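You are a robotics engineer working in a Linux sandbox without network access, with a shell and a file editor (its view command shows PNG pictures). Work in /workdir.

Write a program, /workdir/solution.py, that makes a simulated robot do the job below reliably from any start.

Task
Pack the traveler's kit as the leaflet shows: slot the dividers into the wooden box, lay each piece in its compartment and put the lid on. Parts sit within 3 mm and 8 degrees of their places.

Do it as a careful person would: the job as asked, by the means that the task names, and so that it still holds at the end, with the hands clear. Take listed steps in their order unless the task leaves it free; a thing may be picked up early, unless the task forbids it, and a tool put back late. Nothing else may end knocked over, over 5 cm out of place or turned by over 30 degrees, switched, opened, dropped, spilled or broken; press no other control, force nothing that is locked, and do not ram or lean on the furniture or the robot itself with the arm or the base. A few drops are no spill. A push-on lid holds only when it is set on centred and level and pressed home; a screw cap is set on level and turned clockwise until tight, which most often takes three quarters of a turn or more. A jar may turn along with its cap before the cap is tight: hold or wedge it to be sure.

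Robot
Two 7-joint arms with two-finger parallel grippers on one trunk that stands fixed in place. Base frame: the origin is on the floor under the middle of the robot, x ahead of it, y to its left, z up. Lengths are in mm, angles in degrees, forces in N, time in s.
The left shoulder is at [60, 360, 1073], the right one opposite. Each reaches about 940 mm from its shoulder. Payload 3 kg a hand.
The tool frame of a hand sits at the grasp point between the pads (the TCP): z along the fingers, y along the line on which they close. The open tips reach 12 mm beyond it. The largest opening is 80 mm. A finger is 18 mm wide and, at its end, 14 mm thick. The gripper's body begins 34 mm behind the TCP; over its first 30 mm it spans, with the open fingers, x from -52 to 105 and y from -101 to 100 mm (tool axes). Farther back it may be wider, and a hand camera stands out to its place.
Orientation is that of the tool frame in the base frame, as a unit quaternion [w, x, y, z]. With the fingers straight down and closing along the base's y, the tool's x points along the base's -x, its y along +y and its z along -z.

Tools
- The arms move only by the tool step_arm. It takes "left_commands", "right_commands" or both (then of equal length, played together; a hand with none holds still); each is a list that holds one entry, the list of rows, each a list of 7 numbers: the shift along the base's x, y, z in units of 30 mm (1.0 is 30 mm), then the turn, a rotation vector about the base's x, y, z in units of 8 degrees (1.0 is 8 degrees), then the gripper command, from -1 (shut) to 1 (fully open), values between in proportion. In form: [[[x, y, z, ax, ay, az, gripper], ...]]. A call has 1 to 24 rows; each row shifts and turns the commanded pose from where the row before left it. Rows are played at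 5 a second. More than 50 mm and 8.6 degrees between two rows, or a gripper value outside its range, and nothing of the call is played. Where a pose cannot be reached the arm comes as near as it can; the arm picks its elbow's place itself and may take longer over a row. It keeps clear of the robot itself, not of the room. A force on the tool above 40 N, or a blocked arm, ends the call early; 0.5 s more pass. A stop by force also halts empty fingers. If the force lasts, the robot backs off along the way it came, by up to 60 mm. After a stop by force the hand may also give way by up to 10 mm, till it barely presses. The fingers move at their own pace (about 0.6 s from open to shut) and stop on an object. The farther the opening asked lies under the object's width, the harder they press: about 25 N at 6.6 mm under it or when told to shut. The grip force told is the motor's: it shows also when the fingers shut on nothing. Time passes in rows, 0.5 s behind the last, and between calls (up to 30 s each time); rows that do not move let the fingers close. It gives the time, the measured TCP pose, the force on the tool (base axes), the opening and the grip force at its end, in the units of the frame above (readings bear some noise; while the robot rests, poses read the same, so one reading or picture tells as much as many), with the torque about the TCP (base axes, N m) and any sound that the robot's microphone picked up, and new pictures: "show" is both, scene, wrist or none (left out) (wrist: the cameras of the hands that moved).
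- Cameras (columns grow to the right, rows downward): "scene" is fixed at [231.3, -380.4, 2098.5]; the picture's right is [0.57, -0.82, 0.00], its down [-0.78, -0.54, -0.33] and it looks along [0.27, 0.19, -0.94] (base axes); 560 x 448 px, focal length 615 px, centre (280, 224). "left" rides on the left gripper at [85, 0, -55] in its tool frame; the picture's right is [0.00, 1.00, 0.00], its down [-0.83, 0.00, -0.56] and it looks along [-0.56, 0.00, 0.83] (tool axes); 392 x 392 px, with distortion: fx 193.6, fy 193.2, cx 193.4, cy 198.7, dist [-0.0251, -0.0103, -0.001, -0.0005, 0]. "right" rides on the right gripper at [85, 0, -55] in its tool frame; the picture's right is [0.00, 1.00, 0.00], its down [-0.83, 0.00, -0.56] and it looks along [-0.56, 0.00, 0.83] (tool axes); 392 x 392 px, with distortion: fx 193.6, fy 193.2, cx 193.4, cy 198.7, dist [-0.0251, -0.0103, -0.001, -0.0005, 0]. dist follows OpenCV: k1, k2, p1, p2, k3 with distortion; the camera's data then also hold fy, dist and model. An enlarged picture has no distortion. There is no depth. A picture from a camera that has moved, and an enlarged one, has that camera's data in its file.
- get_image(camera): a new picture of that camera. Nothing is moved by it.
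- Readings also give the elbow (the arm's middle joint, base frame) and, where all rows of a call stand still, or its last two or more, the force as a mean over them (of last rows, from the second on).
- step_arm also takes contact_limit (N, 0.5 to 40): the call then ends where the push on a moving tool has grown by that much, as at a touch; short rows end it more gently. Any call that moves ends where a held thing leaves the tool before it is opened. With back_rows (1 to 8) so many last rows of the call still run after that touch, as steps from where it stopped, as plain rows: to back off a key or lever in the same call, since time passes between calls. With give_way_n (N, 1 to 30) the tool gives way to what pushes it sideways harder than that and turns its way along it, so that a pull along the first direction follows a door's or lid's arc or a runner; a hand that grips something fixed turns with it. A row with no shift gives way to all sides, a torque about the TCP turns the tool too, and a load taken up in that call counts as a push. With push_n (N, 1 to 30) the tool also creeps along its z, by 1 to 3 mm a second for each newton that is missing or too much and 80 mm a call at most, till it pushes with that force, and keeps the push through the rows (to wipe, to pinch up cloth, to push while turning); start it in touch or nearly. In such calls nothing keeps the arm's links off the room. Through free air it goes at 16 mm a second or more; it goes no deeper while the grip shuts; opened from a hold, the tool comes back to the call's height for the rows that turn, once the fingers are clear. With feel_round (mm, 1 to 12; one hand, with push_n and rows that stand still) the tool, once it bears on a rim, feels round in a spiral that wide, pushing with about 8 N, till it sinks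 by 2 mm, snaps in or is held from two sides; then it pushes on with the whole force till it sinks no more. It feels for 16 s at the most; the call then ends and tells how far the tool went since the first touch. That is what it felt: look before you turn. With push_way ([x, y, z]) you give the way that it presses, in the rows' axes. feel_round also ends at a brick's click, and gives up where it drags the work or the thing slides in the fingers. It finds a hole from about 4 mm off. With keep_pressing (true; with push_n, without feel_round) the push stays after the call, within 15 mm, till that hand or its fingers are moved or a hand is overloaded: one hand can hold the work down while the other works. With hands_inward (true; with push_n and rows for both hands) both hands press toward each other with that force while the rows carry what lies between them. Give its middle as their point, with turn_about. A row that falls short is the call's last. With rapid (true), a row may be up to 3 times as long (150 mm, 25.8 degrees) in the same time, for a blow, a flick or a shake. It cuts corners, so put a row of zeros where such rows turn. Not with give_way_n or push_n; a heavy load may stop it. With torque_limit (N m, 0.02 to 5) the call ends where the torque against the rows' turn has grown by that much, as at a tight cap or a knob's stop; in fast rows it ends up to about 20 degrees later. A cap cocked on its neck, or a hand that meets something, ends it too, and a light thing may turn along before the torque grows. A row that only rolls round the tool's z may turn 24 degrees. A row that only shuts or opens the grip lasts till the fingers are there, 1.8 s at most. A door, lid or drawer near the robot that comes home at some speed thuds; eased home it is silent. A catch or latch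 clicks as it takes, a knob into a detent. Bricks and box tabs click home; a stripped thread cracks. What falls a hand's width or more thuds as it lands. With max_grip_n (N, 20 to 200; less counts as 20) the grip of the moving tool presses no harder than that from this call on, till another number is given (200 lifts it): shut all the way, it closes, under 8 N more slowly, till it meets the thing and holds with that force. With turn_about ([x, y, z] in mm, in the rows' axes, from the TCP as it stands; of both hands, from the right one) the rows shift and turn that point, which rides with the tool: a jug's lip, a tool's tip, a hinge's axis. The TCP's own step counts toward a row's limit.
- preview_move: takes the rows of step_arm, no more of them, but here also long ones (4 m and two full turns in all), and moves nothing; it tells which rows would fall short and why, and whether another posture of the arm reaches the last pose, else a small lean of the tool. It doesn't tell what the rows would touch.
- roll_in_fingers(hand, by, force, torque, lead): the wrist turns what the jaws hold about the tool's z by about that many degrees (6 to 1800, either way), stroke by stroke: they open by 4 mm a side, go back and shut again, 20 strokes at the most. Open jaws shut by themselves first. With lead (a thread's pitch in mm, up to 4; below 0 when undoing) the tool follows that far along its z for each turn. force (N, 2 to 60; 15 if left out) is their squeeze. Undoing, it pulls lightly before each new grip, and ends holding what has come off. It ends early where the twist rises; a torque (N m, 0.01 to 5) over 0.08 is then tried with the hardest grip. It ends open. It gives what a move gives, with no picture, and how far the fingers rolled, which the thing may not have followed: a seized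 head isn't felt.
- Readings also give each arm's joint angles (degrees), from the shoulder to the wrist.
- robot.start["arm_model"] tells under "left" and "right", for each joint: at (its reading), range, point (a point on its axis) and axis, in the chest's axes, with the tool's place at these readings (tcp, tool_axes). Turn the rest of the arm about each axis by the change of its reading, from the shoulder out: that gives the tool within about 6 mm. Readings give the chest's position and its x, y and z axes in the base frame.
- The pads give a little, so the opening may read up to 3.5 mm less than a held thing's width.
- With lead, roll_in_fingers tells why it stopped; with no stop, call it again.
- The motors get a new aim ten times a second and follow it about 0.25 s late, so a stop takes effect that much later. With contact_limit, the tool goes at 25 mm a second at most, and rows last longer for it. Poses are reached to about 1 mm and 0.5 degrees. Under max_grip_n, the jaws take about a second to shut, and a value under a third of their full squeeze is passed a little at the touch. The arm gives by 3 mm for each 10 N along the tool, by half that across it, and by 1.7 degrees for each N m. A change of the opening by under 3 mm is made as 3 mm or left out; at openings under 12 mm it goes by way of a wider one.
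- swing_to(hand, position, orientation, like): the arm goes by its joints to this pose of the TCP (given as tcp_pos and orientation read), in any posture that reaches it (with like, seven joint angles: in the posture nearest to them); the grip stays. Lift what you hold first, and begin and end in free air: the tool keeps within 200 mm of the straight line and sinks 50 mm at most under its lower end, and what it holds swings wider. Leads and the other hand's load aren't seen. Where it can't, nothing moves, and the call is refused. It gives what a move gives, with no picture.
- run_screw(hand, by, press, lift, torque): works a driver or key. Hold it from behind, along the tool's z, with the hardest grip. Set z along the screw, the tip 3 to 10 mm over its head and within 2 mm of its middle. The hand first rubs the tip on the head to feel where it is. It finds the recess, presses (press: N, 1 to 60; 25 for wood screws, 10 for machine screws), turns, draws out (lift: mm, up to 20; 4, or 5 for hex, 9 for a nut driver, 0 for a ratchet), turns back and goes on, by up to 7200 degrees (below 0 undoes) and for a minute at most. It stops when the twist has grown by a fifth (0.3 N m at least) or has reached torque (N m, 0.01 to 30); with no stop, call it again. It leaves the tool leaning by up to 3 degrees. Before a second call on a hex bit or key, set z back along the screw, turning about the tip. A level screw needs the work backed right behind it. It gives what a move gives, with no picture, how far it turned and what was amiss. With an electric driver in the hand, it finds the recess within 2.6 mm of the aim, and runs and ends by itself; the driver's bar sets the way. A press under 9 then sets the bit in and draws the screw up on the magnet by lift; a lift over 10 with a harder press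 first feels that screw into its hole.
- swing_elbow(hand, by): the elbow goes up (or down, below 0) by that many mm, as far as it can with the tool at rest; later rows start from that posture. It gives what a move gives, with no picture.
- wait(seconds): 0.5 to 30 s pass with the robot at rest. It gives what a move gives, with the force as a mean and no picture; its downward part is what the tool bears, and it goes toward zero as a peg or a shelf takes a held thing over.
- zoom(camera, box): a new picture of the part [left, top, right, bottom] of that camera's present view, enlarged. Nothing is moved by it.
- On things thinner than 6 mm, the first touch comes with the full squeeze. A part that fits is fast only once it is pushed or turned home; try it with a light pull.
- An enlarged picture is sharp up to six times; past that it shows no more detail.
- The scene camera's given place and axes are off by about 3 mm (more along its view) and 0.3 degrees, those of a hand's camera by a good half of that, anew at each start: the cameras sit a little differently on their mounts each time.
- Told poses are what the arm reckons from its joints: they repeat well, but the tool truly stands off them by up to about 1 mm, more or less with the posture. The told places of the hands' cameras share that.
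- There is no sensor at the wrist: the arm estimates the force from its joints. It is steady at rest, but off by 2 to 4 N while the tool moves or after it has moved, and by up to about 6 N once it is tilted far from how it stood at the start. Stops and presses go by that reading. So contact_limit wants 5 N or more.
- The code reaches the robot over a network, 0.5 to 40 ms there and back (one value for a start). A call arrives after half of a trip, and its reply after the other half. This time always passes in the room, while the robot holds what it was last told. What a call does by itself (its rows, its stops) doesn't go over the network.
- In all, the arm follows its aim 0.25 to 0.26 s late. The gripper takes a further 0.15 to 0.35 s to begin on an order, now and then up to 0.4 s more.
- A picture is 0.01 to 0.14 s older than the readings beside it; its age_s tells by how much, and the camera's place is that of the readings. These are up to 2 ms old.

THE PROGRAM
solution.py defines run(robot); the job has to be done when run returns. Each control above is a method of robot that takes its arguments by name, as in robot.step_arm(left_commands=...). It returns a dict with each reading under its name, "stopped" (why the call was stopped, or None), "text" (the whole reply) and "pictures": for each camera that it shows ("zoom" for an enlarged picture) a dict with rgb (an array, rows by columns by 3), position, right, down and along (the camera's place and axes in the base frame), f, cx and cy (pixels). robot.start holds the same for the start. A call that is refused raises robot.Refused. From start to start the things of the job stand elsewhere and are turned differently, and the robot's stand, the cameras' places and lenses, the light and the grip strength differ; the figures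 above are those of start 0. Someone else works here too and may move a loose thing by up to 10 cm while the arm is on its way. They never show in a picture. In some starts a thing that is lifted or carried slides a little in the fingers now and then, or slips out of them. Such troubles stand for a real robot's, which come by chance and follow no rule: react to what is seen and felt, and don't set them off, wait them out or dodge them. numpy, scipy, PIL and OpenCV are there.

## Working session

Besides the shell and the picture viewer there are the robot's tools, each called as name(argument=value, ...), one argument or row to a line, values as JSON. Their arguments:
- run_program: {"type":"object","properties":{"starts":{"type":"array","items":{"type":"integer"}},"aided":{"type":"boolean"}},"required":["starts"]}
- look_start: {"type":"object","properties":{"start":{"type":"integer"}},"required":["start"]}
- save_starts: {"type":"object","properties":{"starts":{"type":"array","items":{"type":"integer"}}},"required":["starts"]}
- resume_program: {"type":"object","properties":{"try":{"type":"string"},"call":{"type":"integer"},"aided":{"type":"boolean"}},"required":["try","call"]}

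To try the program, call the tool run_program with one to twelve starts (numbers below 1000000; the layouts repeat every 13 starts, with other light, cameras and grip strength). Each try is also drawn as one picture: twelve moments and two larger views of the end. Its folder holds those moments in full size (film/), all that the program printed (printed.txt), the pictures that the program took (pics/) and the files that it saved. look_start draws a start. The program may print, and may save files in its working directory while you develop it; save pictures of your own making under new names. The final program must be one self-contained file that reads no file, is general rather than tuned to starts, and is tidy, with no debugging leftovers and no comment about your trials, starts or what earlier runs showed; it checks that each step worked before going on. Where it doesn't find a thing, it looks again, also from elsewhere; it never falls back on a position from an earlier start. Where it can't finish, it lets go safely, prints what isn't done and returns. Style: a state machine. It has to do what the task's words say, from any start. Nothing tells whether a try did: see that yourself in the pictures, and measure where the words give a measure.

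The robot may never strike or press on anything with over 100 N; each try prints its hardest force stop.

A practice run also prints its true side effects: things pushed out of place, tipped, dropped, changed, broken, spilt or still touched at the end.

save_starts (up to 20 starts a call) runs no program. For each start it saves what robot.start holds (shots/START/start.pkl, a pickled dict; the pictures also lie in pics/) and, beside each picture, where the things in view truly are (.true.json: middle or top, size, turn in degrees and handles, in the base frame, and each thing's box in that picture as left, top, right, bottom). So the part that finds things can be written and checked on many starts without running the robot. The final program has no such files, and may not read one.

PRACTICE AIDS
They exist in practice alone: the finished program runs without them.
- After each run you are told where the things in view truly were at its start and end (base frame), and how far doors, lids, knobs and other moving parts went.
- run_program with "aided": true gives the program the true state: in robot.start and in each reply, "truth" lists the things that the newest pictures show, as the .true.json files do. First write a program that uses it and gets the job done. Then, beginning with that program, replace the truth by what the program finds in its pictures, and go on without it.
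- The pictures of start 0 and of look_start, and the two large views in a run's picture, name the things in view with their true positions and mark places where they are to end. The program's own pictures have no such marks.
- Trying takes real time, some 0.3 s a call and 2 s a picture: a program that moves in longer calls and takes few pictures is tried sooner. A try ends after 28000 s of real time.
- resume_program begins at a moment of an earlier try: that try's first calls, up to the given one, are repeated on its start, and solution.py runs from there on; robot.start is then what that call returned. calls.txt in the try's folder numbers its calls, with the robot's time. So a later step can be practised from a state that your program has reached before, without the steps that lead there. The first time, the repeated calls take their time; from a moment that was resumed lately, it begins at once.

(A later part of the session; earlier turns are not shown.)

```bash
cd /workdir && cat dev/t/lg.sh; W=190 dev/t/lg.sh 063_start309 520 700 q | cut -c1-190 | head -90
```

```text
#!/bin/bash
# lg.sh RUN t0 t1 [q] : log lines within the times
f=$(ls -d /workdir/runs/$1* | head -1)/log.txt
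awk -v a=$2 -v b=$3 '$1+0>=a && $1+0<=b' $f | sed -e 's/step_ //; s/ \+/ /g; s/\[ /[/g; s/{.contact_limit.: \([0-9]*\)}/cl\1/; s/stopped in row/STOP/' | if [ "$4" = q ]; then sed 's/ F \[[^]]*\]//'; elif [ "$4" = v ]; then grep -v '#'; else sed 's/ q \[[^]]*\]//'; fi | cut -c1-${W:-150}
 521.0 #361 r n1 [615.2, 127.4, 766.8] yaw 82.7 lean 0.2 w 2.2 q [40, 58, 1, 75, -2, 48, -40, -157] 
 522.3 #362 r n4 [615.3, 127.8, 781.7] yaw 82.7 lean 0.2 w 2.2 q [40, 56, 1, 75, -2, 48, -40, -159] 
 522.3 STATE level second short divider
 523.6 #363 r n3 [615.2, 127.8, 830.6] yaw 82.7 lean 0.2 w 2.2 q [41, 51, 0, 77, 0, 52, -41, -164] 
 526.3 #364 r n11 [655.8, -81.9, 830.0] yaw 37.6 lean 0.4 w 2.2 q [34, 38, -9, 102, 8, 41, -17, -229] 
 529.1 #365 r n11 [696.7, -291.3, 830.0] yaw -7.6 lean 0.2 w 2.2 q [25, 37, -20, 106, 18, 40, 2, -279] 
 530.1 #366 swing r n0 [696.8, -290.4, 830.8] yaw -7.9 lean 0.2 w 2.2 q [15, 35, -9, 106, 8, 39, 9, -309] 
 533.0 #367 r n13 [696.6, -291.6, 802.6] yaw -7.9 lean 0.2 w 2.2 q [14, 38, -8, 106, 9, 37, 8, -308] cl12 STOP 12 (right hand): the force on the tool changed by as much as was asked; the com
 534.3 #368 r n4 [696.9, -291.5, 802.6] yaw -7.9 lean 0.2 w 2.2 q [14, 38, -8, 106, 9, 37, 8, -308] cl12 STOP 3 (right hand): the force on the tool changed by as much as was asked; the comma
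 534.3 STATE slot second short divider
 535.2 #369 r n2 [696.9, -290.8, 829.9] yaw -7.9 lean 0.3 w 2.2 q [14, 35, -9, 106, 8, 39, 9, -310] 
 535.2 INJECT ['second short divider', 'slot', -3]
 538.5 SETBACK the held thing slipped out of the fingers
 538.5 >> Setback: the held thing slipped out of the fingers.
 538.5 STATE recover second short divider
 539.6 #372 r n3 [712.5, -238.2, 828.8] yaw 5.3 lean 0.2 w 0.0 q [16, 38, -6, 100, 5, 42, 2, -298] 
 541.1 #373 r n3 [712.5, -238.2, 828.8] yaw 5.3 lean 0.2 w 16.1 q [16, 38, -6, 100, 5, 42, 2, -298] 
 541.8 #374 r n1 [712.5, -238.2, 828.8] yaw 5.3 lean 0.2 w 16.1 q [16, 38, -6, 100, 5, 42, 2, -298] 
 542.6 #375 r n1 [712.5, -238.2, 828.8] yaw 5.3 lean 0.2 w 16.1 q [16, 38, -6, 100, 5, 42, 2, -298] 
 542.6 STATE survey second short divider
 544.9 #376 r n9 [712.8, -238.8, 1085.3] yaw 5.2 lean 0.3 w 80.0 q [16, 20, -6, 89, 2, 71, 4, -318] 
 547.4 #377 r n10 [568.2, 37.0, 1085.0] yaw 38.1 lean 0.5 w 80.0 q [32, 17, 8, 94, -3, 69, 2, -262] 
 548.5 #378 swing r n0 [568.1, 36.9, 1084.8] yaw 38.1 lean 0.2 w 80.0 q [42, 17, -5, 94, 1, 69, -1, -252] 
 551.7 #381 r n8 [672.8, -161.1, 1085.1] yaw 18.3 lean 0.2 w 80.0 q [32, 17, -16, 95, 5, 69, -4, -290] 
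 554.7 #384 r n7 [705.1, -382.1, 1083.9] yaw -1.8 lean 0.2 w 80.0 q [19, 18, -24, 95, 8, 69, -5, -338] 
 556.1 #385 swing r n0 [705.2, -382.6, 1085.2] yaw -1.8 lean 0.2 w 80.0 q [2, 17, -4, 94, 2, 69, -1, -361] 
 557.1 fit158 box v[72, 73, 74] q0.89 [693.7 -174.2 740.4] 82.0/0.0 moved [-0.3 0.2 0.4] 1.0 err [-0.3 -0.2 0.4] 180.0 tilt 0
 557.1 fit159 lid v[72, 73, 74] q1.00 [826.2 84.8 740. ] 91.0/0.0 moved [0.1 -0.4 0. ] 0.0 err [0.2 0.8 -10.5] -180.0 tilt 0
 557.1 fit160 divider rest v[72, 73, 74] q0.77 [646. 104.6 740. ] 82.5/0.0 moved [-0. -0.2 0. ] 0.2 
 557.1 fit161 pink tickets v[72, 73, 74] q0.97 [706.8 -427. 740. ] 46.5/0.0 moved [0.3 -0.3 0. ] 0.0 err [-0.2 0. 0. ] 0.5 tilt 0
 557.1 fit162 stamp box v[72, 73, 74] q0.50 [800.3 -450.2 740. ] 76.3/0.0 moved [0.1 -0.3 0. ] 0.3 err [0.3 -0.2 -0.1] -179.7 tilt 0
 557.1 fit163 teal tape v[72, 73, 74] q0.91 [693.3 -348.2 740. ] 0.0/0.0 moved [0.4 -0.1 0. ] 0.0 err [0.3 -0.2 0.5] -130.0 tilt 0
 557.1 fit164 red tape v[72, 73, 74] q0.76 [699. -513.6 740. ] 0.0/0.0 moved [0.3 0.1 0. ] 0.0 err [1. -0.6 0.5] -148.0 tilt 0
 557.1 fit165 tree tin v[72, 73, 74] q0.90 [586.5 -433.3 740. ] 0.0/0.0 moved [0.4 0. 0. ] 0.0 err [0.5 -1.3 0. ] 15.0 tilt 0
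 557.1 fit166 manila tags v[72, 73, 74] q0.83 [859.3 -379.2 740. ] 158.8/0.0 moved [-0.4 -0.1 0. ] 0.0 err [1.3 -0.2 0.4] -0.2 tilt 0
 557.1 fit167 key rest v[72, 73, 74] q0.83 [593.2 -100.3 740. ] 103.1/0.0 moved [0. -0.3 0. ] 0.0 
 557.1 fit168 bee tin v[72, 73, 74] q0.66 [898.6 -469.4 740. ] 0.0/0.0 moved [0. 0.2 0. ] 0.0 err [2.6 -0.4 0. ] -110.0 tilt 0
 557.1 fit169 stamp box v[72, 73, 74] q0.49 [800.3 -450.2 740. ] 76.1/0.0 moved [-0.1 -0.3 0. ] 1.1 err [0.3 -0.2 -0.1] -179.9 tilt 0
 557.1 dividers {}
 561.1 #388 r n4 [742.5, -279.6, 1084.7] yaw 6.8 lean 0.2 w 80.0 q [7, 25, 0, 82, 0, 73, 0, -335] 
 562.7 #389 r n5 [743.0, -280.2, 930.5] yaw 6.8 lean 0.1 w 80.0 q [7, 32, 0, 93, 0, 54, 0, -331] 
 565.1 #392 r n4 [732.9, -184.8, 929.9] yaw 14.5 lean 0.3 w 80.0 q [12, 34, 2, 91, -2, 55, 1, -303] 
 566.2 #393 swing r n0 [733.4, -184.3, 929.6] yaw 14.5 lean 0.1 w 80.0 q [20, 34, -7, 91, 4, 55, -2, -285] 
 567.2 rummage170 second short divider v[75, 76] q0.70 [690.7 -238.8 760.3] 2.5/5.0 moved [-3.1 1.3 20.3] -2.8 err [5.8 0.1 4.3] -179.5 tilt 0
 567.2 rummage171 second short divider v[75, 76] q0.69 [685.8 -219.6 782. ] 1.8/76.4 moved [-6.3 21. 42. ] -3.5 err [2.1 8.8 12.4] 179.8 tilt 0
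 579.8 #396 r n5 [693.7, -319.0, 930.4] yaw 4.0 lean 0.0 w 80.0 q [15, 24, -13, 107, 7, 49, -5, -324] 
 582.7 #399 r n6 [687.5, -159.4, 929.9] yaw 17.6 lean 0.0 w 80.0 q [23, 28, -6, 101, 4, 51, -2, -281] 
 583.8 rummage172 second short divider v[77, 78] q0.84 [683.5 -235.4 756.2] 1.8/10.9 moved [-7.1 3.7 16.2] -0.7 err [-0.4 1.5 -0. ] 179.8 tilt 0
 583.8 rummage173 second short divider v[77, 78] q0.73 [690.1 -241.4 776.2] -178.2/71.6 moved [-0.8 -2.6 36.2] 179.3 err [6.4 -12.8 12.7] -0.2 tilt 0
 583.8 STATE choose second short divider
 597.9 #402 r n3 [728.2, -225.9, 930.0] yaw 11.3 lean 0.2 w 80.0 q [18, 32, -8, 95, 5, 54, -3, -297] 
 598.8 #403 r n1 [727.6, -225.9, 910.3] yaw 11.3 lean 0.2 w 80.0 q [18, 33, -8, 96, 6, 52, -3, -295] 
 599.8 fit174 second short divider v[79] q0.81 [683.5 -235.5 756.2] 1.7/10.9 moved [-0. -0. 0.] -0.0 err [-0.4 1.5 -0. ] 179.7 tilt 0
 599.8 STATE plan_packing second short divider
 599.8 STATE fetch second short divider
 601.2 #406 r n3 [703.5, -238.6, 910.8] yaw 1.7 lean 12.4 w 40.0 q [12, 31, -5, 98, 17, 57, -4, -317] 
 602.4 #407 r n3 [703.5, -239.1, 829.3] yaw 1.8 lean 12.3 w 40.0 q [13, 39, -5, 98, 20, 50, -7, -308] 
 603.5 fit175 second short divider v[80] q0.96 [683.5 -235.3 756.2] 1.8/10.9 moved [0. 0.2 0. ] 0.0 err [-0.4 1.7 0. ] 179.8 tilt 0
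 604.5 #410 r n2 [703.5, -238.9, 797.7] yaw 1.8 lean 12.3 w 16.1 q [12, 43, -4, 97, 20, 47, -8, -307] 
 606.2 #411 r n6 [703.5, -238.6, 780.3] yaw 1.8 lean 12.3 w 16.1 q [12, 45, -4, 96, 20, 46, -8, -306] cl10 
 607.1 #412 r n1 [703.4, -238.6, 780.5] yaw 1.8 lean 12.3 w 2.1 q [12, 45, -4, 96, 20, 46, -8, -306] 
 608.4 #413 r n4 [703.3, -238.9, 794.8] yaw 1.9 lean 12.4 w 2.1 q [12, 43, -4, 97, 20, 47, -8, -307] 
 609.5 fit176 box v[81] q0.77 [692.7 -173.3 739.7] -98.0/0.0 moved [-0.7 -1.2 -0.3] 0.1 err [-0.3 0.7 -0.3] 0.0 tilt 0
 609.5 fit177 box v[81] q0.70 [692.5 -173.2 740. ] -98.0/0.0 moved [-0.8 -1.3 0. ] 0.1 err [-0.5 0.8 0. ] 0.0 tilt 0
 609.5 fit178 box v[81] q0.77 [692.7 -173.3 739.7] -98.0/0.0 moved [-0.7 -1.2 -0.3] 0.1 err [-0.3 0.7 -0.3] 0.0 tilt 0
 609.5 STATE level second short divider
 610.8 #416 r n2 [703.4, -238.7, 829.6] yaw 1.8 lean 12.4 w 2.1 q [13, 39, -5, 98, 19, 50, -7, -309] 
 612.1 #417 r n4 [729.2, -184.4, 829.3] yaw 17.9 lean 6.2 w 2.1 q [21, 46, -7, 86, 6, 55, -6, -270] 
 613.2 fit179 box v[82] q0.80 [692.8 -173.4 739.4] -98.0/0.0 moved [0.1 0.2 -0.6] -0.0 err [-0.2 0.6 -0.6] -0.0 tilt 0
 613.2 fit180 box v[82] q0.72 [692.8 -173.2 740. ] -98.0/0.0 moved [-0.2 0.1 0. ] -0.0 err [-0.2 0.8 0. ] -0.0 tilt 0
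 613.2 fit181 box v[82] q0.80 [692.8 -173.4 739.5] -98.0/0.0 moved [0. 0.1 -0.5] -0.0 err [-0.2 0.6 -0.5] -0.0 tilt 0
 614.2 #420 r n1 [728.8, -183.9, 832.4] yaw 17.9 lean 6.0 w 2.1 q [21, 45, -7, 86, 6, 55, -6, -270] 
 616.0 #421 r n6 [696.3, -290.3, 832.6] yaw -7.7 lean 5.9 w 2.1 q [17, 38, -12, 101, 12, 49, 6, -302] 
 619.0 #422 r n13 [696.6, -289.6, 804.4] yaw -8.3 lean 6.0 w 2.1 q [16, 41, -12, 100, 13, 46, 6, -300] cl12 STOP 12 (right hand): the force on the tool changed by as much as was asked; the c
 620.3 #423 r n4 [696.7, -289.6, 804.4] yaw -8.3 lean 6.0 w 2.1 q [16, 41, -11, 100, 12, 46, 6, -300] cl12 STOP 4 (right hand): the force on the tool changed by as much as was asked; the com
 620.3 STATE slot second short divider
 621.2 #424 r n2 [695.8, -290.4, 828.7] yaw -8.3 lean 6.0 w 2.1 q [17, 38, -12, 101, 12, 48, 7, -302] 
 621.9 #425 r n1 [695.9, -290.3, 828.9] yaw -8.3 lean 6.0 w 2.1 q [17, 38, -12, 101, 12, 48, 7, -302] 
 624.4 #426 r n6 [728.9, -184.5, 829.0] yaw 18.2 lean 6.0 w 2.1 q [20, 46, -6, 86, 5, 55, -6, -273] 
 625.4 held182 second short divider v[83] q0.98 [710.7 -190.5 805.5] 18.3/0.7 moved [0.6 0.1 0.8] 0.1 err [-0.2 0.5 1.5] -179.7 tilt 0
 625.4 slip xyz [-0.8 0.1 -0.7] pitch 0.7
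 625.4 held183 second short divider v[84] q1.00 [710.7 -190.6 805.2] 18.2/0.6 moved [-0.1 -0. 0.6] 0.0 err [-0.2 0.4 1.2] -179.8 tilt 0
 625.4 slip xyz [-0.1 -0. -0.4] pitch 0.6
 625.4 fit184 box v[85] q0.78 [693.1 -173.4 739.8] -98.0/0.0 moved [-0. 0.3 -0.2] 0.0 err [0.1 0.6 -0.2] 0.0 tilt 0
 625.4 fit185 box v[85] q0.76 [693. -173.4 740. ] -98.0/0.0 moved [-0.1 0.2 0. ] 0.0 err [0. 0.6 0. ] 0.0 tilt 0
 625.4 fit186 box v[85] q0.78 [693.1 -173.4 739.8] -98.0/0.0 moved [-0. 0.3 -0.2] 0.0 err [0.1 0.6 -0.2] 0.0 tilt 0
 627.1 #431 r n4 [708.1, -192.0, 814.8] yaw 18.2 lean 6.0 w 2.1 q [20, 43, -6, 92, 5, 50, -6, -274] 
 628.7 #432 r n5 [707.7, -191.9, 799.1] yaw 18.2 lean 6.1 w 2.1 q [20, 45, -6, 92, 5, 49, -6, -273] cl6 
 631.8 #433 r n13 [709.5, -200.3, 799.1] yaw -8.0 lean 6.0 w 2.1 q [21, 45, -9, 92, 12, 49, 14, -271] 
 632.8 fit187 box v[86] q0.74 [693.3 -173.4 739.5] -97.9/0.0 moved [-0.1 0.2 -0.5] 0.0 err [-0.7 0.6 -0.5] 0.1 tilt 0
```

```bash
cd /workdir && sed -n 1,330p dev/p2.py
```

```text
# ----------------------------------------------------------------------------------- seeing

CAMERA_PLACE = np.array([85.0, 0.0, -55.0])
CAMERA_AXES = np.array([[0, 1, 0], [-0.8264, 0, -0.5632], [-0.5632, 0, 0.8264]])
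GAMMA = 1.5
HUES = {  # hue, its tolerance, least and greatest saturation, in log colour ratios
    "red": (-5, 13, 0.58, 9), "pink": (24, 24, 0.2, 0.72), "wood": (-50, 26, 0.17, 9),
    "yellow": (-74, 17, 0.2, 9), "green": (-148, 20, 0.13, 9), "teal": (180, 17, 0.3, 9),
    "blue": (122, 28, 0.16, 9),
}


def soft_step(value, width):
    return np.clip(0.5 + value / (2 * width), 0, 1)


def hand_blocks(opening):
    """The gripper's body and fingers as blocks (x, y, length, width, bottom, top) in the tool frame."""
    layers = ((-0.3, 15.5, -5, 13), (1, 25, -18, -5), (7, 35, -36, -18))
    fingers = [block(21, outer - inner, high, 0, side * (opening + inner + outer) / 2, low)
               for side in (-1, 1) for inner, outer, low, high in layers]
    return [block(68, 220, -34, bottom=-76), *fingers]


def blocked(eye, points, pose, blocks):
    """Which of the points the blocks at this pose hide from the eye."""
    back = inverse(pose)
    eye, rays = apply(back, eye), apply(back, points) - apply(back, eye)
    rays = np.where(np.abs(rays) < 1e-6, 1e-6, rays)
    hidden = np.zeros(len(points), bool)
    for x, y, length, width, bottom, top in blocks:
        first = (np.array([x - length / 2, y - width / 2, bottom]) - eye) / rays
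        second = (np.array([x + length / 2, y + width / 2, top]) - eye) / rays
        enter, leave = np.minimum(first, second).max(1), np.maximum(first, second).min(1)
        hidden |= (enter + 0.003 < leave) & (enter < 0.993) & (leave > 0)
    return hidden


def in_sight(tool, points, screens):
    """Which points the camera would see, past the (pose, blocks) screens, with the hand at this pose."""
    local = (apply(inverse(tool), points) - CAMERA_PLACE) @ CAMERA_AXES.T
    seen = (np.abs(local[:, :2]) < 0.9 * local[:, 2:]).all(1)
    for pose, blocks in [(tool, hand_blocks(20)), *screens]:
        seen &= ~blocked(apply(tool, CAMERA_PLACE), points, pose, blocks)
    return seen


class View:
    """An enlarged picture of a hand camera, with the state of that hand."""

    def __init__(self, picture, tool, opening, mount, cast):
        self.tool, self.mount, self.cast = tool, mount, cast
        self.screens = [(tool, hand_blocks(opening))]
        self.told = frame(apply(tool, CAMERA_PLACE))  # from the tool's reading, so that camera and fingers agree
        self.told[:3, :3] = np.transpose([picture[axis] for axis in ("right", "down", "along")])
        self.focal, self.centre = picture["f"], np.array([picture["cx"], picture["cy"]]) - 0.5
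        light = np.log(cv2.GaussianBlur(picture["rgb"].astype(np.float32), (0, 0), 0.7) + 12)
        self.tones = np.dstack([light.mean(2), light[..., 0] - light[..., 1], light[..., 2] - light[..., 1]])
        self.size = np.array(self.tones.shape[1::-1])

    def camera(self, mount=None):
        """The camera's pose, corrected by how it truly sits on its mount."""
        seat = self.tool @ frame(CAMERA_PLACE)
        return seat @ (self.mount if mount is None else mount) @ inverse(seat) @ self.told

    def project(self, points, mount=None):
        local = apply(inverse(self.camera(mount)), points)
        return self.focal * local[:, :2] / np.maximum(local[:, 2:], 1e-3) + self.centre

    def shows(self, points, screens=()):
        """Which points lie in the picture, clear of the hand and of the (pose, blocks) screens."""
        pixels = self.project(points)
        seen = ((pixels > 3) & (pixels < self.size - 4)).all(1)
        for pose, blocks in [*self.screens, *screens]:
            seen[seen] = ~blocked(self.camera()[:3, 3], points[seen], pose, blocks)
        return seen

    def sample(self, pixels, image=None):
        image = self.tones if image is None else image
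        count = pixels.size // 2
        rows = np.resize(np.clip(pixels, -9, 9999).astype(np.float32), (count // 1000 + 1, 1000, 2))
        values = cv2.remap(image, rows, None, cv2.INTER_LINEAR, borderMode=cv2.BORDER_REPLICATE)
        return values.reshape(-1, *image.shape[2:])[:count].reshape(pixels.shape[:-1] + image.shape[2:])

    def colour(self, name, tones):
        """For each of these tones, how much it is of that colour, from 0 to 1."""
        chroma = tones[..., 1:] - self.cast
        saturation = np.linalg.norm(chroma, axis=-1)
        if name in HUES:
            hue, tolerance, least, most = HUES[name]
            off = np.abs(wrap(np.degrees(np.arctan2(chroma[..., 1], chroma[..., 0])) - hue))
            return soft_step(tolerance - off, 5) * soft_step(np.minimum(saturation - least, most - saturation), 0.06)
        grey = np.median(tones[saturation <= max(0.12, saturation.min()), 0])
        return soft_step(0.2 - saturation, 0.05) * soft_step(tones[..., 0] - grey - 0.25, 0.1)


def table_cast(views):
    """The colour ratios of the bare grey table, which show the camera's cast."""
    points = grid(span(580, 880, 8), span(-480, 220, 8), [TABLE])
    chroma = np.vstack([view.sample(view.project(points[view.shows(points)]))[:, 1:] for view in views])
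    cast = np.median(chroma, axis=0)
    for radius in (0.3, 0.15, 0.1, 0.1):
        cast = np.median(chroma[np.linalg.norm(chroma - cast, axis=1) < radius], axis=0)
    return cast


def edge_profiles(view, pixels, normals, reach, golden):
    """How sharply the picture changes along each normal, and its brightness, at every half pixel within reach."""
    steps = np.arange(-reach - 1, reach + 1.1, 0.5)
    across = pixels[:, None] + steps[:, None] * normals[:, None]
    along = normals[:, None, ::-1] * [1, -1]
    tones = sum(view.sample(across + side * along) for side in (-1.5, 0, 1.5)) / 3
    change = (tones[:, 4:] - tones[:, :-4]) * np.float32([1.0, 1.3, 1.3])
    change = np.maximum(-1.5 * change[..., 2], 0) if golden else np.linalg.norm(change, axis=-1)
    return np.stack([np.maximum(change - 0.8 * cv2.blur(change, (21, 1)), 0), tones[:, 2:-2, 0], change], -1)


def facing(edges, eye):
    sight = unit(eye - edges[:, :3])
    return np.maximum((edges[:, 6:9] * sight).sum(1), (edges[:, 9:] * sight).sum(1)) > 0.06


def edge_evidence(views, edges, place, values, screens, radius, golden):
    """Edge profiles at the model's visible edge points, and how each value shifts these points."""
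    profiles, slopes = [], []
    for view in views:
        pose, mount = place(view, values)
        points = apply(pose, edges[:, :3])
        keep = facing(edges, apply(inverse(pose), view.camera()[:3, 3])) & view.shows(points, screens(pose))
        if not keep.any():
            continue
        pixels = view.project(points[keep], mount)
        tangents = view.project(apply(pose, edges[keep, :3] + 0.1 * edges[keep, 3:6]), mount) - pixels
        normals = unit(tangents)[:, ::-1] * [1, -1]
        columns = []
        for nudge in np.eye(len(values)) * 0.01:
            pose, mount = place(view, values + nudge)
            columns.append(((view.project(apply(pose, edges[keep, :3]), mount) - pixels) * normals).sum(1) / 0.01)
        slopes.append(np.column_stack(columns))
        profiles.append(edge_profiles(view, pixels, normals, radius, golden))
    if not slopes:
        return np.zeros(0), np.zeros(0)
    return np.vstack(profiles), np.vstack(slopes)


def best_shift(profiles, slopes, ranges):
    """The change of the values, within their ranges, that lays most model points on edges."""
    random = np.random.default_rng(0)
    strength = profiles / (profiles + 0.06)
    count, middle = len(profiles), profiles.shape[1] // 2
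    scale = np.minimum(np.sqrt((slopes ** 2).mean(0)) * ranges, middle / 2)
    trials = random.uniform(-1, 1, (2500, len(ranges)))
    trials[0] = 0
    for blur in np.geomspace(max(scale.max() / 10, 1.0), 0.6, 5):
        smooth = cv2.GaussianBlur(strength, (0, 1), 2 * blur)
        index = np.rint(2 * (trials * ranges) @ slopes.T).astype(int) + middle
        scores = smooth[np.arange(count), np.clip(index, 0, 2 * middle)].mean(1)
        best = trials[np.argsort(-scores)[:60]]
        spread = random.normal(size=(1200, len(ranges))) * np.minimum(blur / np.maximum(scale, 1e-6), 0.4)
        trials = np.clip(np.vstack([best, np.tile(best, (20, 1)) + spread]), -1, 1)
    return best[0] * ranges


def align(views, edges, place, ranges, screens=lambda pose: (), golden=False):
    """Finds the values for which place(view, values) -> (pose, mount) lays the edges on the pictures.

    Returns them with the share of the visible edge points that the pictures bear out.
    """
    ranges = np.asarray(ranges, float)
    values = np.zeros(len(ranges))
    for radius, share in ((60, 1.0), (24, 0.25)):
        profiles, slopes = edge_evidence(views, edges, place, values, screens, radius, golden)
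        if len(slopes) < 10:
            return values, 0.0
        values += best_shift(profiles[..., 0], slopes, share * ranges)
    for radius in (3, 2, 2):
        profiles, slopes = edge_evidence(views, edges, place, values, screens, radius, golden)
        if len(slopes) < 10:
            return values, 0.0
        sharpness, light, change = profiles.transpose(2, 0, 1)
        strength = sharpness.max(1) / (sharpness.max(1) + 0.06)
        change = change * np.exp(GAMMA * (light - light[:, :1]))  # in log tones an edge shifts to its dark side
        peaks = np.maximum(change - 0.7 * change.max(1, keepdims=True), 0) + 1e-9
        offsets = peaks @ np.linspace(-radius, radius, peaks.shape[1]) / peaks.sum(1)
        change = np.zeros(len(values))
        for _ in range(4):
            weights = strength ** 2 / (1 + ((offsets - slopes @ change) / 0.6) ** 2)
            stiffness = 4 / ranges ** 2
            change = np.linalg.solve(slopes.T @ (slopes * weights[:, None]) + np.diag(stiffness),
                                     slopes.T @ (weights * offsets) - stiffness * values)
        values += change
    scale = views[0].focal / np.linalg.norm((views[0].camera() - place(views[0], values)[0])[:3, 3])
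    borne = (np.abs(offsets - slopes @ change) < np.clip(0.55 * scale, 1, 1.5)) & (strength > 0.33)
    stakes = slopes[:, :2] ** 2
    return values, float(min(borne.mean(), 2 * (borne @ stakes / stakes.sum(0)).min()))


CELL = 2.0
CORNER = np.array([480.0, -720.0])
SHAPE = (280, 560)


def cell_points(z):
    return at_height(grid(np.arange(SHAPE[0]), np.arange(SHAPE[1])) * CELL + CORNER, z)


def cells_of(points):
    """The index of the cells in which the points lie."""
    cells = np.rint((points[..., :2] - CORNER) / CELL).astype(int).clip(0, np.array(SHAPE) - 1)
    return cells[..., 0], cells[..., 1]


def paint(raster, outline, value, corner=CORNER, cell=CELL):
    corners = np.rint((outline[:, :2] - corner)[:, ::-1] / cell * 16).astype(np.int32)
    return cv2.fillPoly(raster, [corners], float(value), shift=4)


def footprint(name, pose, margin=0.0):
    return apply(pose, at_height(KINDS[name].outline(margin), 0))[:, :2]


def corners_of(name, pose):
    outline = KINDS[name].outline()
    return apply(pose, np.vstack([at_height(outline, 0), at_height(outline, KINDS[name].size[2])]))


def colour_map(views, colour, z):
    """How much of that colour the pictures show in each cell of the level plane at z."""
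    points = cell_points(z)
    total, count = np.zeros((2, len(points)), np.float32)
    for view in views:
        seen = view.shows(points)
        total[seen] += view.sample(view.project(points[seen]), view.colour(colour, view.tones))
        count += seen
    return (total / np.maximum(count, 1)).reshape(SHAPE)


def search(views, kind, allowed, base=TABLE):
    """The level pose, with its middle in an allowed cell, at which the patches match best, and the match."""
    maps = {colour: colour_map(views, colour, base + kind.face) for colour in {p[1] for p in kind.patches}}
    half = int(max(np.linalg.norm(p[0], axis=1).max() for p in kind.patches) / CELL) + 2
    best = (-np.inf, None)
    for yaw in np.arange(0, kind.turn, 3 if kind.size[0] > 100 else 7.5) if kind.turn else [0.0]:
        match = 0
        for colour, plane in maps.items():
            weights = np.zeros((2 * half + 1,) * 2, np.float32)
            for outline, _, weight in [p for p in kind.patches if p[1] == colour]:
                paint(weights, apply(frame(yaw=yaw), at_height(outline, 0)), weight, -half * CELL)
            for weight in set(np.unique(weights)) - {0}:
                weights[weights == weight] /= (weights == weight).sum()
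            match = match + cv2.filter2D(plane, -1, weights, borderType=cv2.BORDER_CONSTANT)
        match = np.where(allowed, match, -9)
        cell = np.unravel_index(match.argmax(), SHAPE)
        if match[cell] > best[0]:
            best = float(match[cell]), frame((*(CORNER + CELL * np.array(cell)), base), yaw)
    return best[1], best[0]


def likely_spots(views, name, untried):
    """The poses, best first and each with its match, at which the colours suggest that thing."""
    for _ in range(12):
        pose, match = search(views, KINDS[name], untried > 0)
        if match < 0.3:
            return
        yield pose, match
        paint(untried, footprint(name, pose, 10), 0)


def border(plane, starts, yaws, sideways):
    """The line through one of the starts past which the plane's value rises most.

    It is given as a pose whose x points across the line, at one of the yaws.
    """
    best = (-np.inf, None)
    for yaw in yaws:
        offsets = apply(frame(yaw=yaw), grid([-10, -6, -2, 2, 6, 10], sideways, [0]))[:, :2]
        values = plane[cells_of(starts[:, None] + offsets)].reshape(len(starts), 2, -1).mean(2)
        rise = values[:, 1] - values[:, 0]
        if rise.max() > best[0]:
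            best = float(rise.max()), frame((*starts[rise.argmax()], TABLE), yaw)
    return best[1]


def box_model(fittings):
    """The edges and blocks of the box with these dividers in it."""
    edges, blocks = [KINDS["box"].edges], list(WALLS)
    for name in fittings:
        place, length = PLACES[name], KINDS[name].size[0]
        top = rim(oblong(length, 3), 22, 4).reshape(-1, 4, 3) @ place[:3, :3].T
        edges.append(top.reshape(-1, 12) + np.pad(place[:3, 3], (0, 9)))
        blocks.append(block(*np.abs(place[:2, :2] @ (length, 3)), FLOOR + 22, *place[:2, 3]))
    return np.vstack(edges), blocks


def fit(views, name, pose, shift=4.0, turn=4.0, rise=0.0, lean=0.0, screens=(), fittings=()):
    """The pose near the given one that fits the pictures best, and how well it does.

    shift and lean may be pairs: along and across the thing, and lengthwise and sideways.
    """
    edges, own = box_model(fittings) if name == "box" else (KINDS[name].edges, [])
    ranges = np.array([*np.broadcast_to(shift, 2), rise, turn, *np.broadcast_to(lean, 2)], float)
    middle = upper_face(pose) if lies_flat(pose) else frame((0, 0, KINDS[name].face))

    def place(_, values):
        change = np.zeros(6)
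        change[ranges > 0] = values
        return pose @ middle @ frame(change[:3], *change[3:]) @ inverse(middle), None

    values, quality = align(views, edges, place, ranges[ranges > 0], lambda at: [(at, own), *screens],
                            KINDS[name].golden)
    return place(None, values)[0], quality


def exposed(views, name, pose, screens):
    """How far a fit at that pose can be trusted: less and less as more of the thing would be out of sight."""
    edges = KINDS[name].edges
    top = apply(pose, edges[edges[:, 11] > 0, :3])
    return min(1.0, np.mean([view.shows(top, screens).mean() for view in views]) / 0.9) ** 2


def traces(view, name, pose):
    """Where a thing's edges show in the picture, and which way they run there."""
    edges = KINDS[name].edges
    edges = edges[facing(edges, apply(inverse(pose), view.camera()[:3, 3]))]
    pixels = view.project(apply(pose, edges[:, :3]))
    return pixels, unit(view.project(apply(pose, edges[:, :3] + edges[:, 3:6])) - pixels)


def accounted_for(views, name, pose, others):
```

```bash
cd /workdir && W=190 dev/t/lg.sh 063_start309 632 700 | cut -c1-170 | head -60
```

```text
 632.8 fit187 box v[86] q0.74 [693.3 -173.4 739.5] -97.9/0.0 moved [-0.1 0.2 -0.5] 0.0 err [-0.7 0.6 -0.5] 0.1 tilt 0
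 632.8 fit188 box v[86] q0.70 [693. -172.8 740. ] -97.9/0.0 moved [-0.6 -0.1 0. ] 0.1 err [-1. 1.2 0. ] 0.1 tilt 0
 632.8 fit189 box v[86] q0.74 [693.3 -173.4 739.5] -97.9/0.0 moved [-0.1 0.2 -0.5] 0.1 err [-0.7 0.6 -0.5] 0.1 tilt 0
 633.8 #436 r n1 [709.9, -200.7, 795.4] yaw -8.0 lean 6.0 w 2.1 F [0.4, -0.5, 3.1] 
 637.1 #437 r n13 [710.0, -200.9, 769.6] yaw -8.0 lean 6.0 w 2.1 F [-0.5, -2.2, 0.8] cl9 STOP 13 (right hand): the force on the tool changed by as much as was asked; the 
 638.4 #438 r n3 [710.0, -200.9, 769.6] yaw -8.0 lean 6.0 w 2.1 F [0.1, -2.1, 0.7] cl9 STOP 3 (right hand): the force on the tool changed by as much as was asked; the com
 639.9 #439 r n3 [710.0, -200.9, 769.5] yaw -8.0 lean 6.0 w 16.1 F [0.2, -2.0, 0.0] 
 639.9 STATE choose second short divider
 639.9 STATE verify second short divider
 640.8 #440 r n2 [709.6, -200.4, 827.7] yaw -8.0 lean 6.0 w 16.1 F [0.5, -1.4, 0.8] 
 641.6 #441 r n1 [709.9, -200.4, 829.1] yaw -8.0 lean 6.0 w 16.1 F [0.5, -0.8, 0.2] 
 643.2 #442 r n3 [709.7, -200.2, 909.8] yaw -8.0 lean 6.0 w 80.0 F [2.1, -2.1, 2.4] 
 644.5 #443 r n4 [733.6, -186.8, 910.4] yaw 14.6 lean 0.2 w 80.0 F [-0.7, -2.9, 2.3] 
 645.6 fit190 box v[87] q0.87 [694. -174. 739.9] -97.8/0.0 moved [0.5 0.8 -0.1] 0.1 err [0. 0. -0.1] 0.2 tilt 0
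 645.6 fit191 box v[87] q0.87 [694. -174. 740.] -97.8/0.0 moved [0.5 0.8 0. ] 0.1 err [0. 0. 0.] 0.2 tilt 0
 645.6 fit192 box v[87] q0.87 [694. -174. 739.9] -97.8/0.0 moved [0.5 0.8 -0.1] 0.1 err [0. 0. -0.1] 0.2 tilt 0
 645.6 fit193 second short divider v[88] q0.85 [690.7 -198.1 744.9] -7.8/0.0 moved [0. -0.4 0. ] 0.0 err [-0.3 -0.1 -0.1] -179.8 tilt 0
 645.6 off second short divider [0. -0.4 0. ] 0.0 lean 0.0
 645.6 >> dividers done
 645.6 STATE finish second short divider
 647.3 #447 r n4 [733.5, -187.0, 1020.8] yaw 14.4 lean 0.1 w 80.0 F [1.8, -0.7, 0.6] 
 649.9 #448 r n10 [480.4, -340.6, 1019.8] yaw 0.2 lean 0.3 w 80.0 F [2.1, -2.9, 1.4] 
```

```bash
cd /workdir && sed -n 330,514p dev/p2.py; cat dev/p4.py
```

```text
def accounted_for(views, name, pose, others):
    """The share of a thing's edges that, at this pose, would only be those of the other things."""
    shares = []
    for view in views:
        pixels, ways = traces(view, name, pose)
        known, known_ways = map(np.vstack, zip(*(traces(view, *other) for other in others.items())))
        off = pixels[:, None] - known
        along, across = (np.abs((off * way).sum(-1)) for way in (known_ways, known_ways[:, ::-1] * [1, -1]))
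        shares.append(((along < 5) & (across < 2) & (np.abs(ways @ known_ways.T) > 0.97)).any(1).mean())
    return np.mean(shares)


def wooden(views, name, pose, screens):
    """From 0 to 1, how well the colours bear out a divider at this pose; a face seen edge-on tells nothing."""
    points = apply(pose, grid(np.linspace(-0.47, 0.47, 30) * KINDS[name].size[0], [0], span(3, 19, 4)))
    wood = face = 0.3 * len(points)
    for view in views if name in DIVIDERS else ():
        weights = np.abs(unit(points - view.camera()[:3, 3]) @ pose[:3, 1]) * view.shows(points, screens)
        wood += weights @ view.colour("wood", view.sample(view.project(points)))
        face += weights.sum()
    return min(wood / face / 0.8, 1.0)


def best_of(fits, views, name, screens):
    """The best of these (pose, quality) fits, with the quality that is left once hidden parts are allowed for."""
    fits = [(pose, quality * exposed(views, name, pose, screens)) for pose, quality in fits]
    return max(fits, key=lambda found: found[1])


def fit_held(views, name, tool, held):
    """Like fit for a thing in the jaws, where it can only slide and pivot between the pads. Poses are the tool's."""
    ranges = [6, 6, 6, 1.2, 4 if name == "lid" else 0.5]

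    def place(_, values):
        return tool @ frame((values[0], values[3], values[1]), 0, values[2]) @ held @ frame(yaw=values[4]), None

    values, quality = align(views, KINDS[name].edges, place, ranges, golden=KINDS[name].golden)
    return inverse(tool) @ place(None, values)[0], quality


def balance(heights, along):
    """The height of the middle, and the slope, at which a beam comes to rest on the ground heights along it."""
    slopes = span(-0.4, 0.4, 0.02)
    middles = np.array([(heights - slope * along).max(-1) for slope in slopes])
    return middles.min(0), slopes[middles.argmin(0)]


def come_to_rest(length, pose, ground):
    """How a long thing lies if it is let down from this pose onto the ground, given as a height for each cell."""
    pose, along = laid_on(0, pose), span(-length / 2, length / 2, 2)
    height, slope = balance(ground[cells_of(apply(pose, grid(along, [0], [0])))], along)
    return shifted(pose, height * UP) @ frame(pitch=-np.degrees(np.arctan(slope)))


def flat_spots(views, length, start, ground):
    """The likeliest poses of a flat divider near the start: two long edges with an even band between."""
    def strength(first, second):
        change = np.linalg.norm(first - second, axis=-1)
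        return (change / (change + 0.1)).mean(-1)

    steps, along = grid(span(-60, 60, 12), span(-90, 90, 2), span(-50, 50, 2)), np.linspace(-0.47, 0.47, 16) * length
    middles, yaws = apply(start, at_height(steps[:, :2], 0)), yaw_of(start) + steps[:, 2]
    lines = middles[:, None] + along[:, None] * heading(yaws)[:, None]
    heights, slopes = balance(cv2.dilate(ground, np.ones((5, 5)))[cells_of(lines)], along)
    lines[..., 2] = heights[:, None] + 3 + slopes[:, None] * along
    for view in views:
        sides = [lines + side * heading(yaws + 90)[:, None] for side in (-13, -8.5, 8.5, 13)]
        tones = [view.sample(view.project(side.reshape(-1, 3))).reshape(lines.shape) for side in sides]
        merit = np.minimum(strength(*tones[:2]), strength(*tones[2:])) - strength(*tones[1:3])
        for _ in range(5):
            best = merit.argmax()
            merit[(np.abs(steps - steps[best]) < (20, 9, 7)).all(1)] = -1
            face = frame(lines[best].mean(0), yaws[best], -np.degrees(np.arctan(slopes[best])))
            yield face @ inverse(upper_face(frame(roll=90)))


def fit_flat(views, name, pose, screens):
    """Like fit for a flat divider and a rough guess; its notches tell which way round it lies."""
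    def notched(pose):
        lines = [apply(pose, grid(span(x - 5, x + 5, 0.4), [upper_face(pose)[1, 3]], [z])) for x, z in NOTCHES[name]]
        return sum(np.ptp(view.sample(view.project(line))[:, 0]) for view in views for line in lines)

    for ranges in ((16, 6), 4, 8, (6, 25)), (4, 2, 3, (2, 10)):
        pose, quality = fit(views, name, pose, *ranges, screens)
    turns = [frame((0, 0, 11), yaw, pitch) @ frame((0, 0, -11)) for yaw, pitch in grid((0, 180), (0, 180))]
    return max((pose @ turn for turn in turns), key=notched), quality


def rummage(views, name, start, ground, screens):
    """The poses, each with its fit, at which a thing that fell from the start pose onto the ground may lie."""
    kind, tries = KINDS[name], []
    if name in DIVIDERS or name == "key":
        for x, y in grid((-16, 0, 16), (-32, -16, 0, 16, 32)):
            for length in (kind.size[0], 20):  # its ends may have caught on something or not
                guess = come_to_rest(length, start @ frame((x, y, 0)), ground)
                tries += [fit(views, name, guess @ frame(yaw=yaw), 9, 10, 4, (4, 0), screens)
                          for yaw in np.arange(0, kind.turn, 180)]
    if name in DIVIDERS:
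        leaning = [pose @ frame((0, 0, 22), roll=roll) @ frame((0, 0, -22))
                   for pose, _ in sorted(tries, key=lambda found: -found[1])[:5] for roll in (-50, 50)]
        guesses = [*flat_spots(views, kind.size[0], start, ground), *leaning]
        return tries + [fit_flat(views, name, guess, screens) for guess in guesses]
    near = paint(np.zeros(SHAPE, np.uint8), disc(220, *start[:2, 3]), 1) > 0
    if name == "lid":
        for base in TABLE + np.array([0, 22, 38]):
            guess = search(views, kind, near, base)[0]
            for pitch, roll in grid((-14, 0, 14), (-24, -12, 0, 12, 24)) if base > TABLE else [(0, 0)]:
                rough, _ = fit(views, name, guess @ frame(pitch=pitch, roll=roll), 16, 6, 10, 7)
                tries.append(fit(views, name, rough, 5, 2, 5, 3))
        return tries
    support = cv2.dilate(ground, np.ones((15, 15)))
    for base in TABLE + np.array([0, 10, 22, 38]):
        guess = search(views, kind, near & (ground < base + 7) & (support > base - 9), base)[0]
        lean = 12, 0 if name == "key" else 12
        tries.append(fit(views, name, guess, 7, 8 if kind.turn else 0, 7, lean, screens))
    return tries


def end_sign(views, name, pose, screens=()):
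    """Above 0 if the pictures show the thing lying this way round, below 0 if the other way, else 0."""
    def evidence(at):
        if name == "stamp box":  # the stamp at +x is the bluer one
            lines = [grid(span(5, 16, 1), span(-9, 9, 1), [16])]
            measure = lambda tones: tones[:, 2].mean() + 0.5 * tones[:, 1].mean()
        else:
            lines = KINDS[name].marks
            measure = lambda tones: np.abs(tones[4:] - 2 * tones[2:-2] + tones[:-4]).mean()
        values = [measure(view.sample(view.project(apply(at, line)))) for view in views for line in lines
                  if view.shows(apply(at, line), screens).all()]
        return np.mean(values) if values else np.nan
    return float(np.nan_to_num(evidence(pose) - evidence(pose @ frame(yaw=180))))


def seal_turn(view, pose):
    """By how much a tin's seal is turned from this pose, told by the lobes of its wax."""
    rays = heading(np.arange(360))[:, None] * np.arange(18.8, 14, -0.1)[:, None] + (0, 0, 13.7)
    tones = view.sample(view.project(apply(pose, rays.reshape(-1, 3)))).reshape(360, -1, 3)
    saturation = np.linalg.norm(tones[..., 1:] - view.cast, axis=-1)
    wax = np.maximum.accumulate(saturation > np.percentile(saturation, [15, 85]).mean(), axis=1)
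    likeness = np.fft.rfft(wax.sum(1)) * np.fft.rfft(SEAL).conj()
    likeness[:3] = 0  # size, centring and slant say nothing about the turn
    return float(np.fft.irfft(likeness).argmax())


def seal_relief(view, pose, radius):
    """The lines pressed into a tin's seal, as seen from straight above and nearly free of the lighting."""
    steps = span(-radius, radius, 0.2)
    tones = view.sample(view.project(apply(pose, grid(steps, steps, [15])))).reshape(len(steps), -1, 3)
    slope = np.sqrt((cv2.Sobel(tones, -1, 1, 0) ** 2 + cv2.Sobel(tones, -1, 0, 1) ** 2).sum(-1))
    slope /= slope + cv2.GaussianBlur(slope, (0, 0), 4) + 1e-6
    return cv2.GaussianBlur(slope, (0, 0), 1) - cv2.GaussianBlur(slope, (0, 0), 3)


def seal_moved(first, second, held):
    """Whether a tin, held at that pose in the tool frame, has turned or slid between two views."""
    now, turns = seal_relief(second, second.tool @ held, 15), np.arange(-12, 13)
    before = [seal_relief(first, first.tool @ held @ frame(yaw=turn), 9) for turn in turns]
    matches = np.array([cv2.matchTemplate(now, relief, cv2.TM_CCOEFF_NORMED) for relief in before])
    turn, *cell = np.unravel_index(matches.argmax(), matches.shape)
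    return abs(turns[turn]) > 3 or np.linalg.norm(np.subtract(cell, matches.shape[1] // 2)) * 0.2 > 2


def identify(views, name, pose, shift, screens=()):
    """Like fit, but also finds which way round the thing lies."""
    if "tin" in name:
        for _ in range(2):
            pose, _ = fit(views, name, pose, shift, 0, screens=screens)
            pose = pose @ frame(yaw=seal_turn(views[0], pose))
        return fit(views, name, pose, 2, 0, screens=screens)
    if name == "key":
        tries = [fit(views, name, pose @ frame(yaw=yaw), shift, 8, screens=screens) for yaw in (0, 180)]
        return fit(views, name, best_of(tries, views, name, screens)[0], 3, 2, screens=screens)
    pose, quality = fit(views, name, pose, shift, 8 if KINDS[name].turn else 0, screens=screens)
    return pose @ frame(yaw=180 * (end_sign(views, name, pose, screens) < 0)), quality


def calibrate(views, name, pose):
    """From pictures of one thing with the hand turned differently: its pose and how the camera truly sits."""
    def place(_, values):
        return pose @ frame((*values[:2], 0), values[2]), frame(values[3:6], *values[6:])

    own = WALLS if name == "box" else []
    values, quality = align(views, KINDS[name].edges, place, [5, 5, 2, 7, 7, 7, 0.5, 0.5, 0.5], lambda at: [(at, own)])
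    return *place(None, values), quality


# ----------------------------------------------------------------------------------- an arm

PICTURE = 392
ELBOW_LEAN = {"left": 0.0, "right": -8.0}
LEFT_UPRIGHT = (29, 17, 0, 110, 0, 53, 29)  # the joint angles of an easy posture with the fingers down
CARRY = TABLE + RIM + 24
TURN_STEP = 7.5
OUT_OF_REACH = "out of reach"


class Setback(Exception):
    """A step did not work; the job may still go on after a new look."""


class Arm:
    """One arm with its gripper and its camera."""

    def __init__(self, robot, hand):
        self.robot, self.hand = robot, hand
        self.lens = robot.start["pictures"][hand]
        self.mount, self.cast, self.calibrated = np.eye(4), np.zeros(2), False
        self.wall = -np.inf  # the y of the wall on the right, once it has been seen
        self.read(robot.start)
        self.aim, self.opening, self.aim_known, self.at_rest = self.pose, 80.0, True, True

    def read(self, reply):
        w, x, y, z = reply[f"{self.hand}_orientation"]
        self.pose = frame(reply[f"{self.hand}_tcp_pos"])
        self.pose[:3, :3] = Rotation.from_quat([x, y, z, w]).as_matrix()
        self.width = reply[f"{self.hand}_width"]
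        self.joints = reply[f"{self.hand}_joint angles"]

    def heed(self, reply):
        """Takes in the reply to a move, and returns why the move ended early, if it did."""
        self.read(reply)
        self.at_rest = False
        reason = reply["stopped"] or (OUT_OF_REACH if OUT_OF_REACH in reply["text"] else None)
        if reason:
            self.aim, self.aim_known = self.pose, False
            if "left the tool" in reason:
                raise Setback("the held thing slipped out of the fingers")
        return reason

    def play(self, poses, **options):
        """Leads the tool through the poses, and returns why it was stopped, if it was."""
        rows = []
        for a, b in zip([self.aim, *poses], poses):
            shift = b[:3, 3] - a[:3, 3]
            parts = int(np.linalg.norm(shift) / 49) + 1
            rows += [[*shift / 30 / parts, *turn_from(a, b) / 8 / parts, self.opening / 40 - 1]] * parts
        for first in range(0, len(rows), 24):
            commands = {f"{self.hand}_commands": [np.round(rows[first:first + 24], 5).tolist()]}
            stopped = self.heed(self.robot.step_arm(**commands, **options))
            if stopped:
                return stopped
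        self.aim = poses[-1]
        return None

    def path(self, goal, step, turn):
        """Poses on the straight way to the goal that keep the last joint within its range."""
        start, hand = self.aim, self.hand
        twist = bearing(hand, goal[:3, 3]) - winding(hand, goal) - bearing(hand, start[:3, 3]) + winding(hand, start)
        first, last = swing_of(start), swing_of(goal)
        turned_back = rotation_matrix(-twist * UP) @ last
        carried = np.linalg.norm(turned_back - first) < np.linalg.norm(last - first) / 2  # keeps a load level
        lean = (turned_back if carried else last) - first
        way = goal[:3, 3] - start[:3, 3]
        count = int(np.ceil(1.25 * max(np.linalg.norm(way) / step, np.hypot(twist, np.linalg.norm(lean)) / turn, 0.1)))
        shares = np.linspace(0, 1, count + 1)[1:]
        poses = []
        for share in shares - 0.25 * np.sin(2 * np.pi * shares) / (2 * np.pi):
            pose = upright(*start[:3, 3] + share * way, twist_of(start) + share * twist)
            swing = rotation_matrix(carried * share * twist * UP) @ (first + share * lean)
            pose[:3, :3] = rotation_matrix(swing) @ pose[:3, :3]
            poses.append(pose)
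        return poses

    def in_bounds(self, tool):
        """The pose, drawn in till it lies well within reach and clear of the wall."""
        way = wrist_of(self.hand, tool)[0] - SHOULDERS[self.hand]
        excess = np.linalg.norm(way[:2]) - np.sqrt((UPPER_ARM + FOREARM - 6) ** 2 - way[2] ** 2)
        tool = shifted(tool, -max(excess, 0) * unit(way * [1, 1, 0]))
        return shifted(tool, (0, max(self.wall + 4 - apply(tool, hand_points(80))[:, 1].min(), 0), 0))

    def follow(self, poses):
        stopped = self.play(poses)
        miss = inverse(poses[-1]) @ self.pose
        if stopped == OUT_OF_REACH and np.linalg.norm([*miss[:3, 3], *rotation_vector(miss[:3, :3])]) < 3:
            return
        if stopped:
            raise Setback(f"the {self.hand} arm was stopped: {stopped}")

    def move(self, goal, step=40.0, turn=TURN_STEP):
        """A move through free air, straight unless a turn on the way would swing the hand out of bounds."""
        poses = self.path(goal, step, turn)
        if np.linalg.norm(turn_from(self.aim, goal)) > 5:
            poses[:-1] = map(self.in_bounds, poses[:-1])
        self.follow(poses)
        if not self.aim_known:
            self.aim_known = True
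            miss = self.pose[:3, 3] - self.aim[:3, 3]
            twist = turn_from(self.aim, self.pose)
            self.aim = shifted(self.aim, miss - miss.clip(-0.4, 0.4))
            self.aim[:3, :3] = rotation_matrix(twist - twist.clip(-0.3, 0.3)) @ self.aim[:3, :3]

    def touch(self, goal, force=8.0, step=4.0):
        """A slow straight move that ends where it meets something; returns how far short of the goal."""
        way = unit(goal[:3, 3] - self.aim[:3, 3])
        for _ in range(2):  # the force is only an estimate, so a touch counts once it is felt again
            if not self.play(self.path(goal, step, 2.0), contact_limit=force):
                break
            self.aim = shifted(goal, way * ((self.pose[:3, 3] - goal[:3, 3]) @ way))
        return float((goal[:3, 3] - self.pose[:3, 3]) @ way)

    def press(self, goal, force):
        """Presses down with that force, and keeps it up on the way to the goal."""
        poses = [self.aim] * 5 + self.path(goal, 4.0, 3.0) + [goal] * 2
        if self.play(poses, push_n=force, push_way=[0, 0, -1]) == OUT_OF_REACH:  # which cuts such a call short
            self.play(self.path(shifted(goal, (self.pose[2, 3] - 1 - goal[2, 3]) * UP), 4.0, 3.0), contact_limit=20)
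        self.aim, self.aim_known = self.pose, False

    def rise(self, by, step=20.0):
        self.move(shifted(self.aim, by * UP), step)

    def grip(self, opening, rows=1):
        self.opening = min(opening, 80.0)
        self.play([self.aim] * rows)
        return self.width

    def swing(self, goal, like):
        """Goes to the goal by the joints, into the posture most like these angles."""
        x, y, z, w = Rotation.from_matrix(goal[:3, :3]).as_quat()
        stopped = self.heed(self.robot.swing_to(hand=self.hand, position=goal[:3, 3].tolist(),
                                                orientation=[w, x, y, z], like=np.float64(like).tolist()))
        if stopped:
            raise Setback(f"the {self.hand} arm was stopped: {stopped}")
        self.aim = goal

    def roll(self, by):
        self.follow([self.aim @ frame(yaw=yaw) for yaw in span(0, by, TURN_STEP)[1:]])

    def tuck_elbow(self):
        """Turning the tool swings the elbow out sideways; this brings it back, leaning a little off the wall."""
        change = ELBOW_LEAN[self.hand] - self.joints[2]
        if abs(change) > 9:
            with suppress(self.robot.Refused):
                self.swing(self.aim, self.joints + change * np.array([-0.8, 0, 1, 0, -0.8, 0, 0.4]))

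    def travel(self, goal, step=40.0):
        """Goes up clear of everything, across and down to the goal; turns only well away from wall and leaflet."""
        if lean_of(self.aim) > 60:
            if self.aim[2, 1] > 0:
                self.roll(180)
            self.swing(upright(*self.aim[:3, 3], 0), LEFT_UPRIGHT)
        start = self.aim
        level = max(aloft(start)[2, 3], aloft(goal)[2, 3], min(start[2, 3], goal[2, 3]))
        stops = [shifted(pose, max(level - pose[2, 3], 0) * UP) for pose in (start, goal)]
        if np.linalg.norm(turn_from(start, goal)) > 12:
            inner = [eased(pose, EASY_LEAN if self.hand == "right" else 90) for pose in stops]
            for pose in inner:
                pose[:2, 3] = min(pose[0, 3], 810), max(pose[1, 3], self.wall + 200)
            stops[1:1] = inner
        for stop in stops:
            if not np.allclose(stop, self.aim, atol=1e-3):
                poses = self.path(stop, step, TURN_STEP)
                for leg in np.array_split(poses, len(poses) // 14 + 1):
                    self.move(self.in_bounds(leg[-1]), step)
                    self.tuck_elbow()
        if not np.allclose(goal, self.aim, atol=1e-3):
            self.move(goal, step)

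    def look(self, points=None, margin=0.15):
        """A picture enlarged so that the points just fit in, or the whole view."""
        low, side = np.zeros(2), PICTURE
        if points is not None:
            local = (apply(inverse(self.pose), points) - CAMERA_PLACE) @ CAMERA_AXES.T
            pixels = self.lens["f"] * local[:, :2] / np.maximum(local[:, 2:], 1) + [self.lens["cx"], self.lens["cy"]]
            pixels = pixels.clip(0, PICTURE)
            side = int(np.clip(np.ptp(pixels, axis=0).max() * (1 + 2 * margin), PICTURE / 6, PICTURE))
            low = ((pixels.min(0) + pixels.max(0) - side) / 2).clip(0, PICTURE - side)
        return self.zoom(*low, side)

    def zoom(self, left, top, side):
        if not self.at_rest:  # a picture is a little older than the readings beside it
            self.heed(self.robot.wait(seconds=0.5))
            self.at_rest = True
        box = [int(left), int(top), int(left) + side, int(top) + side]
        picture = self.robot.zoom(camera=self.hand, box=box)["pictures"]["zoom"]
        return View(picture, self.pose, self.width, self.mount, self.cast)


def aloft(tool):
    """The pose raised, if need be, till the hand and what it may hold pass over the box."""
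    lowest = min(apply(tool, hand_points(40))[:, 2].min() - 5, lowest_tip(tool) - 12)
    return shifted(tool, max(CARRY - lowest, 0) * UP)
```

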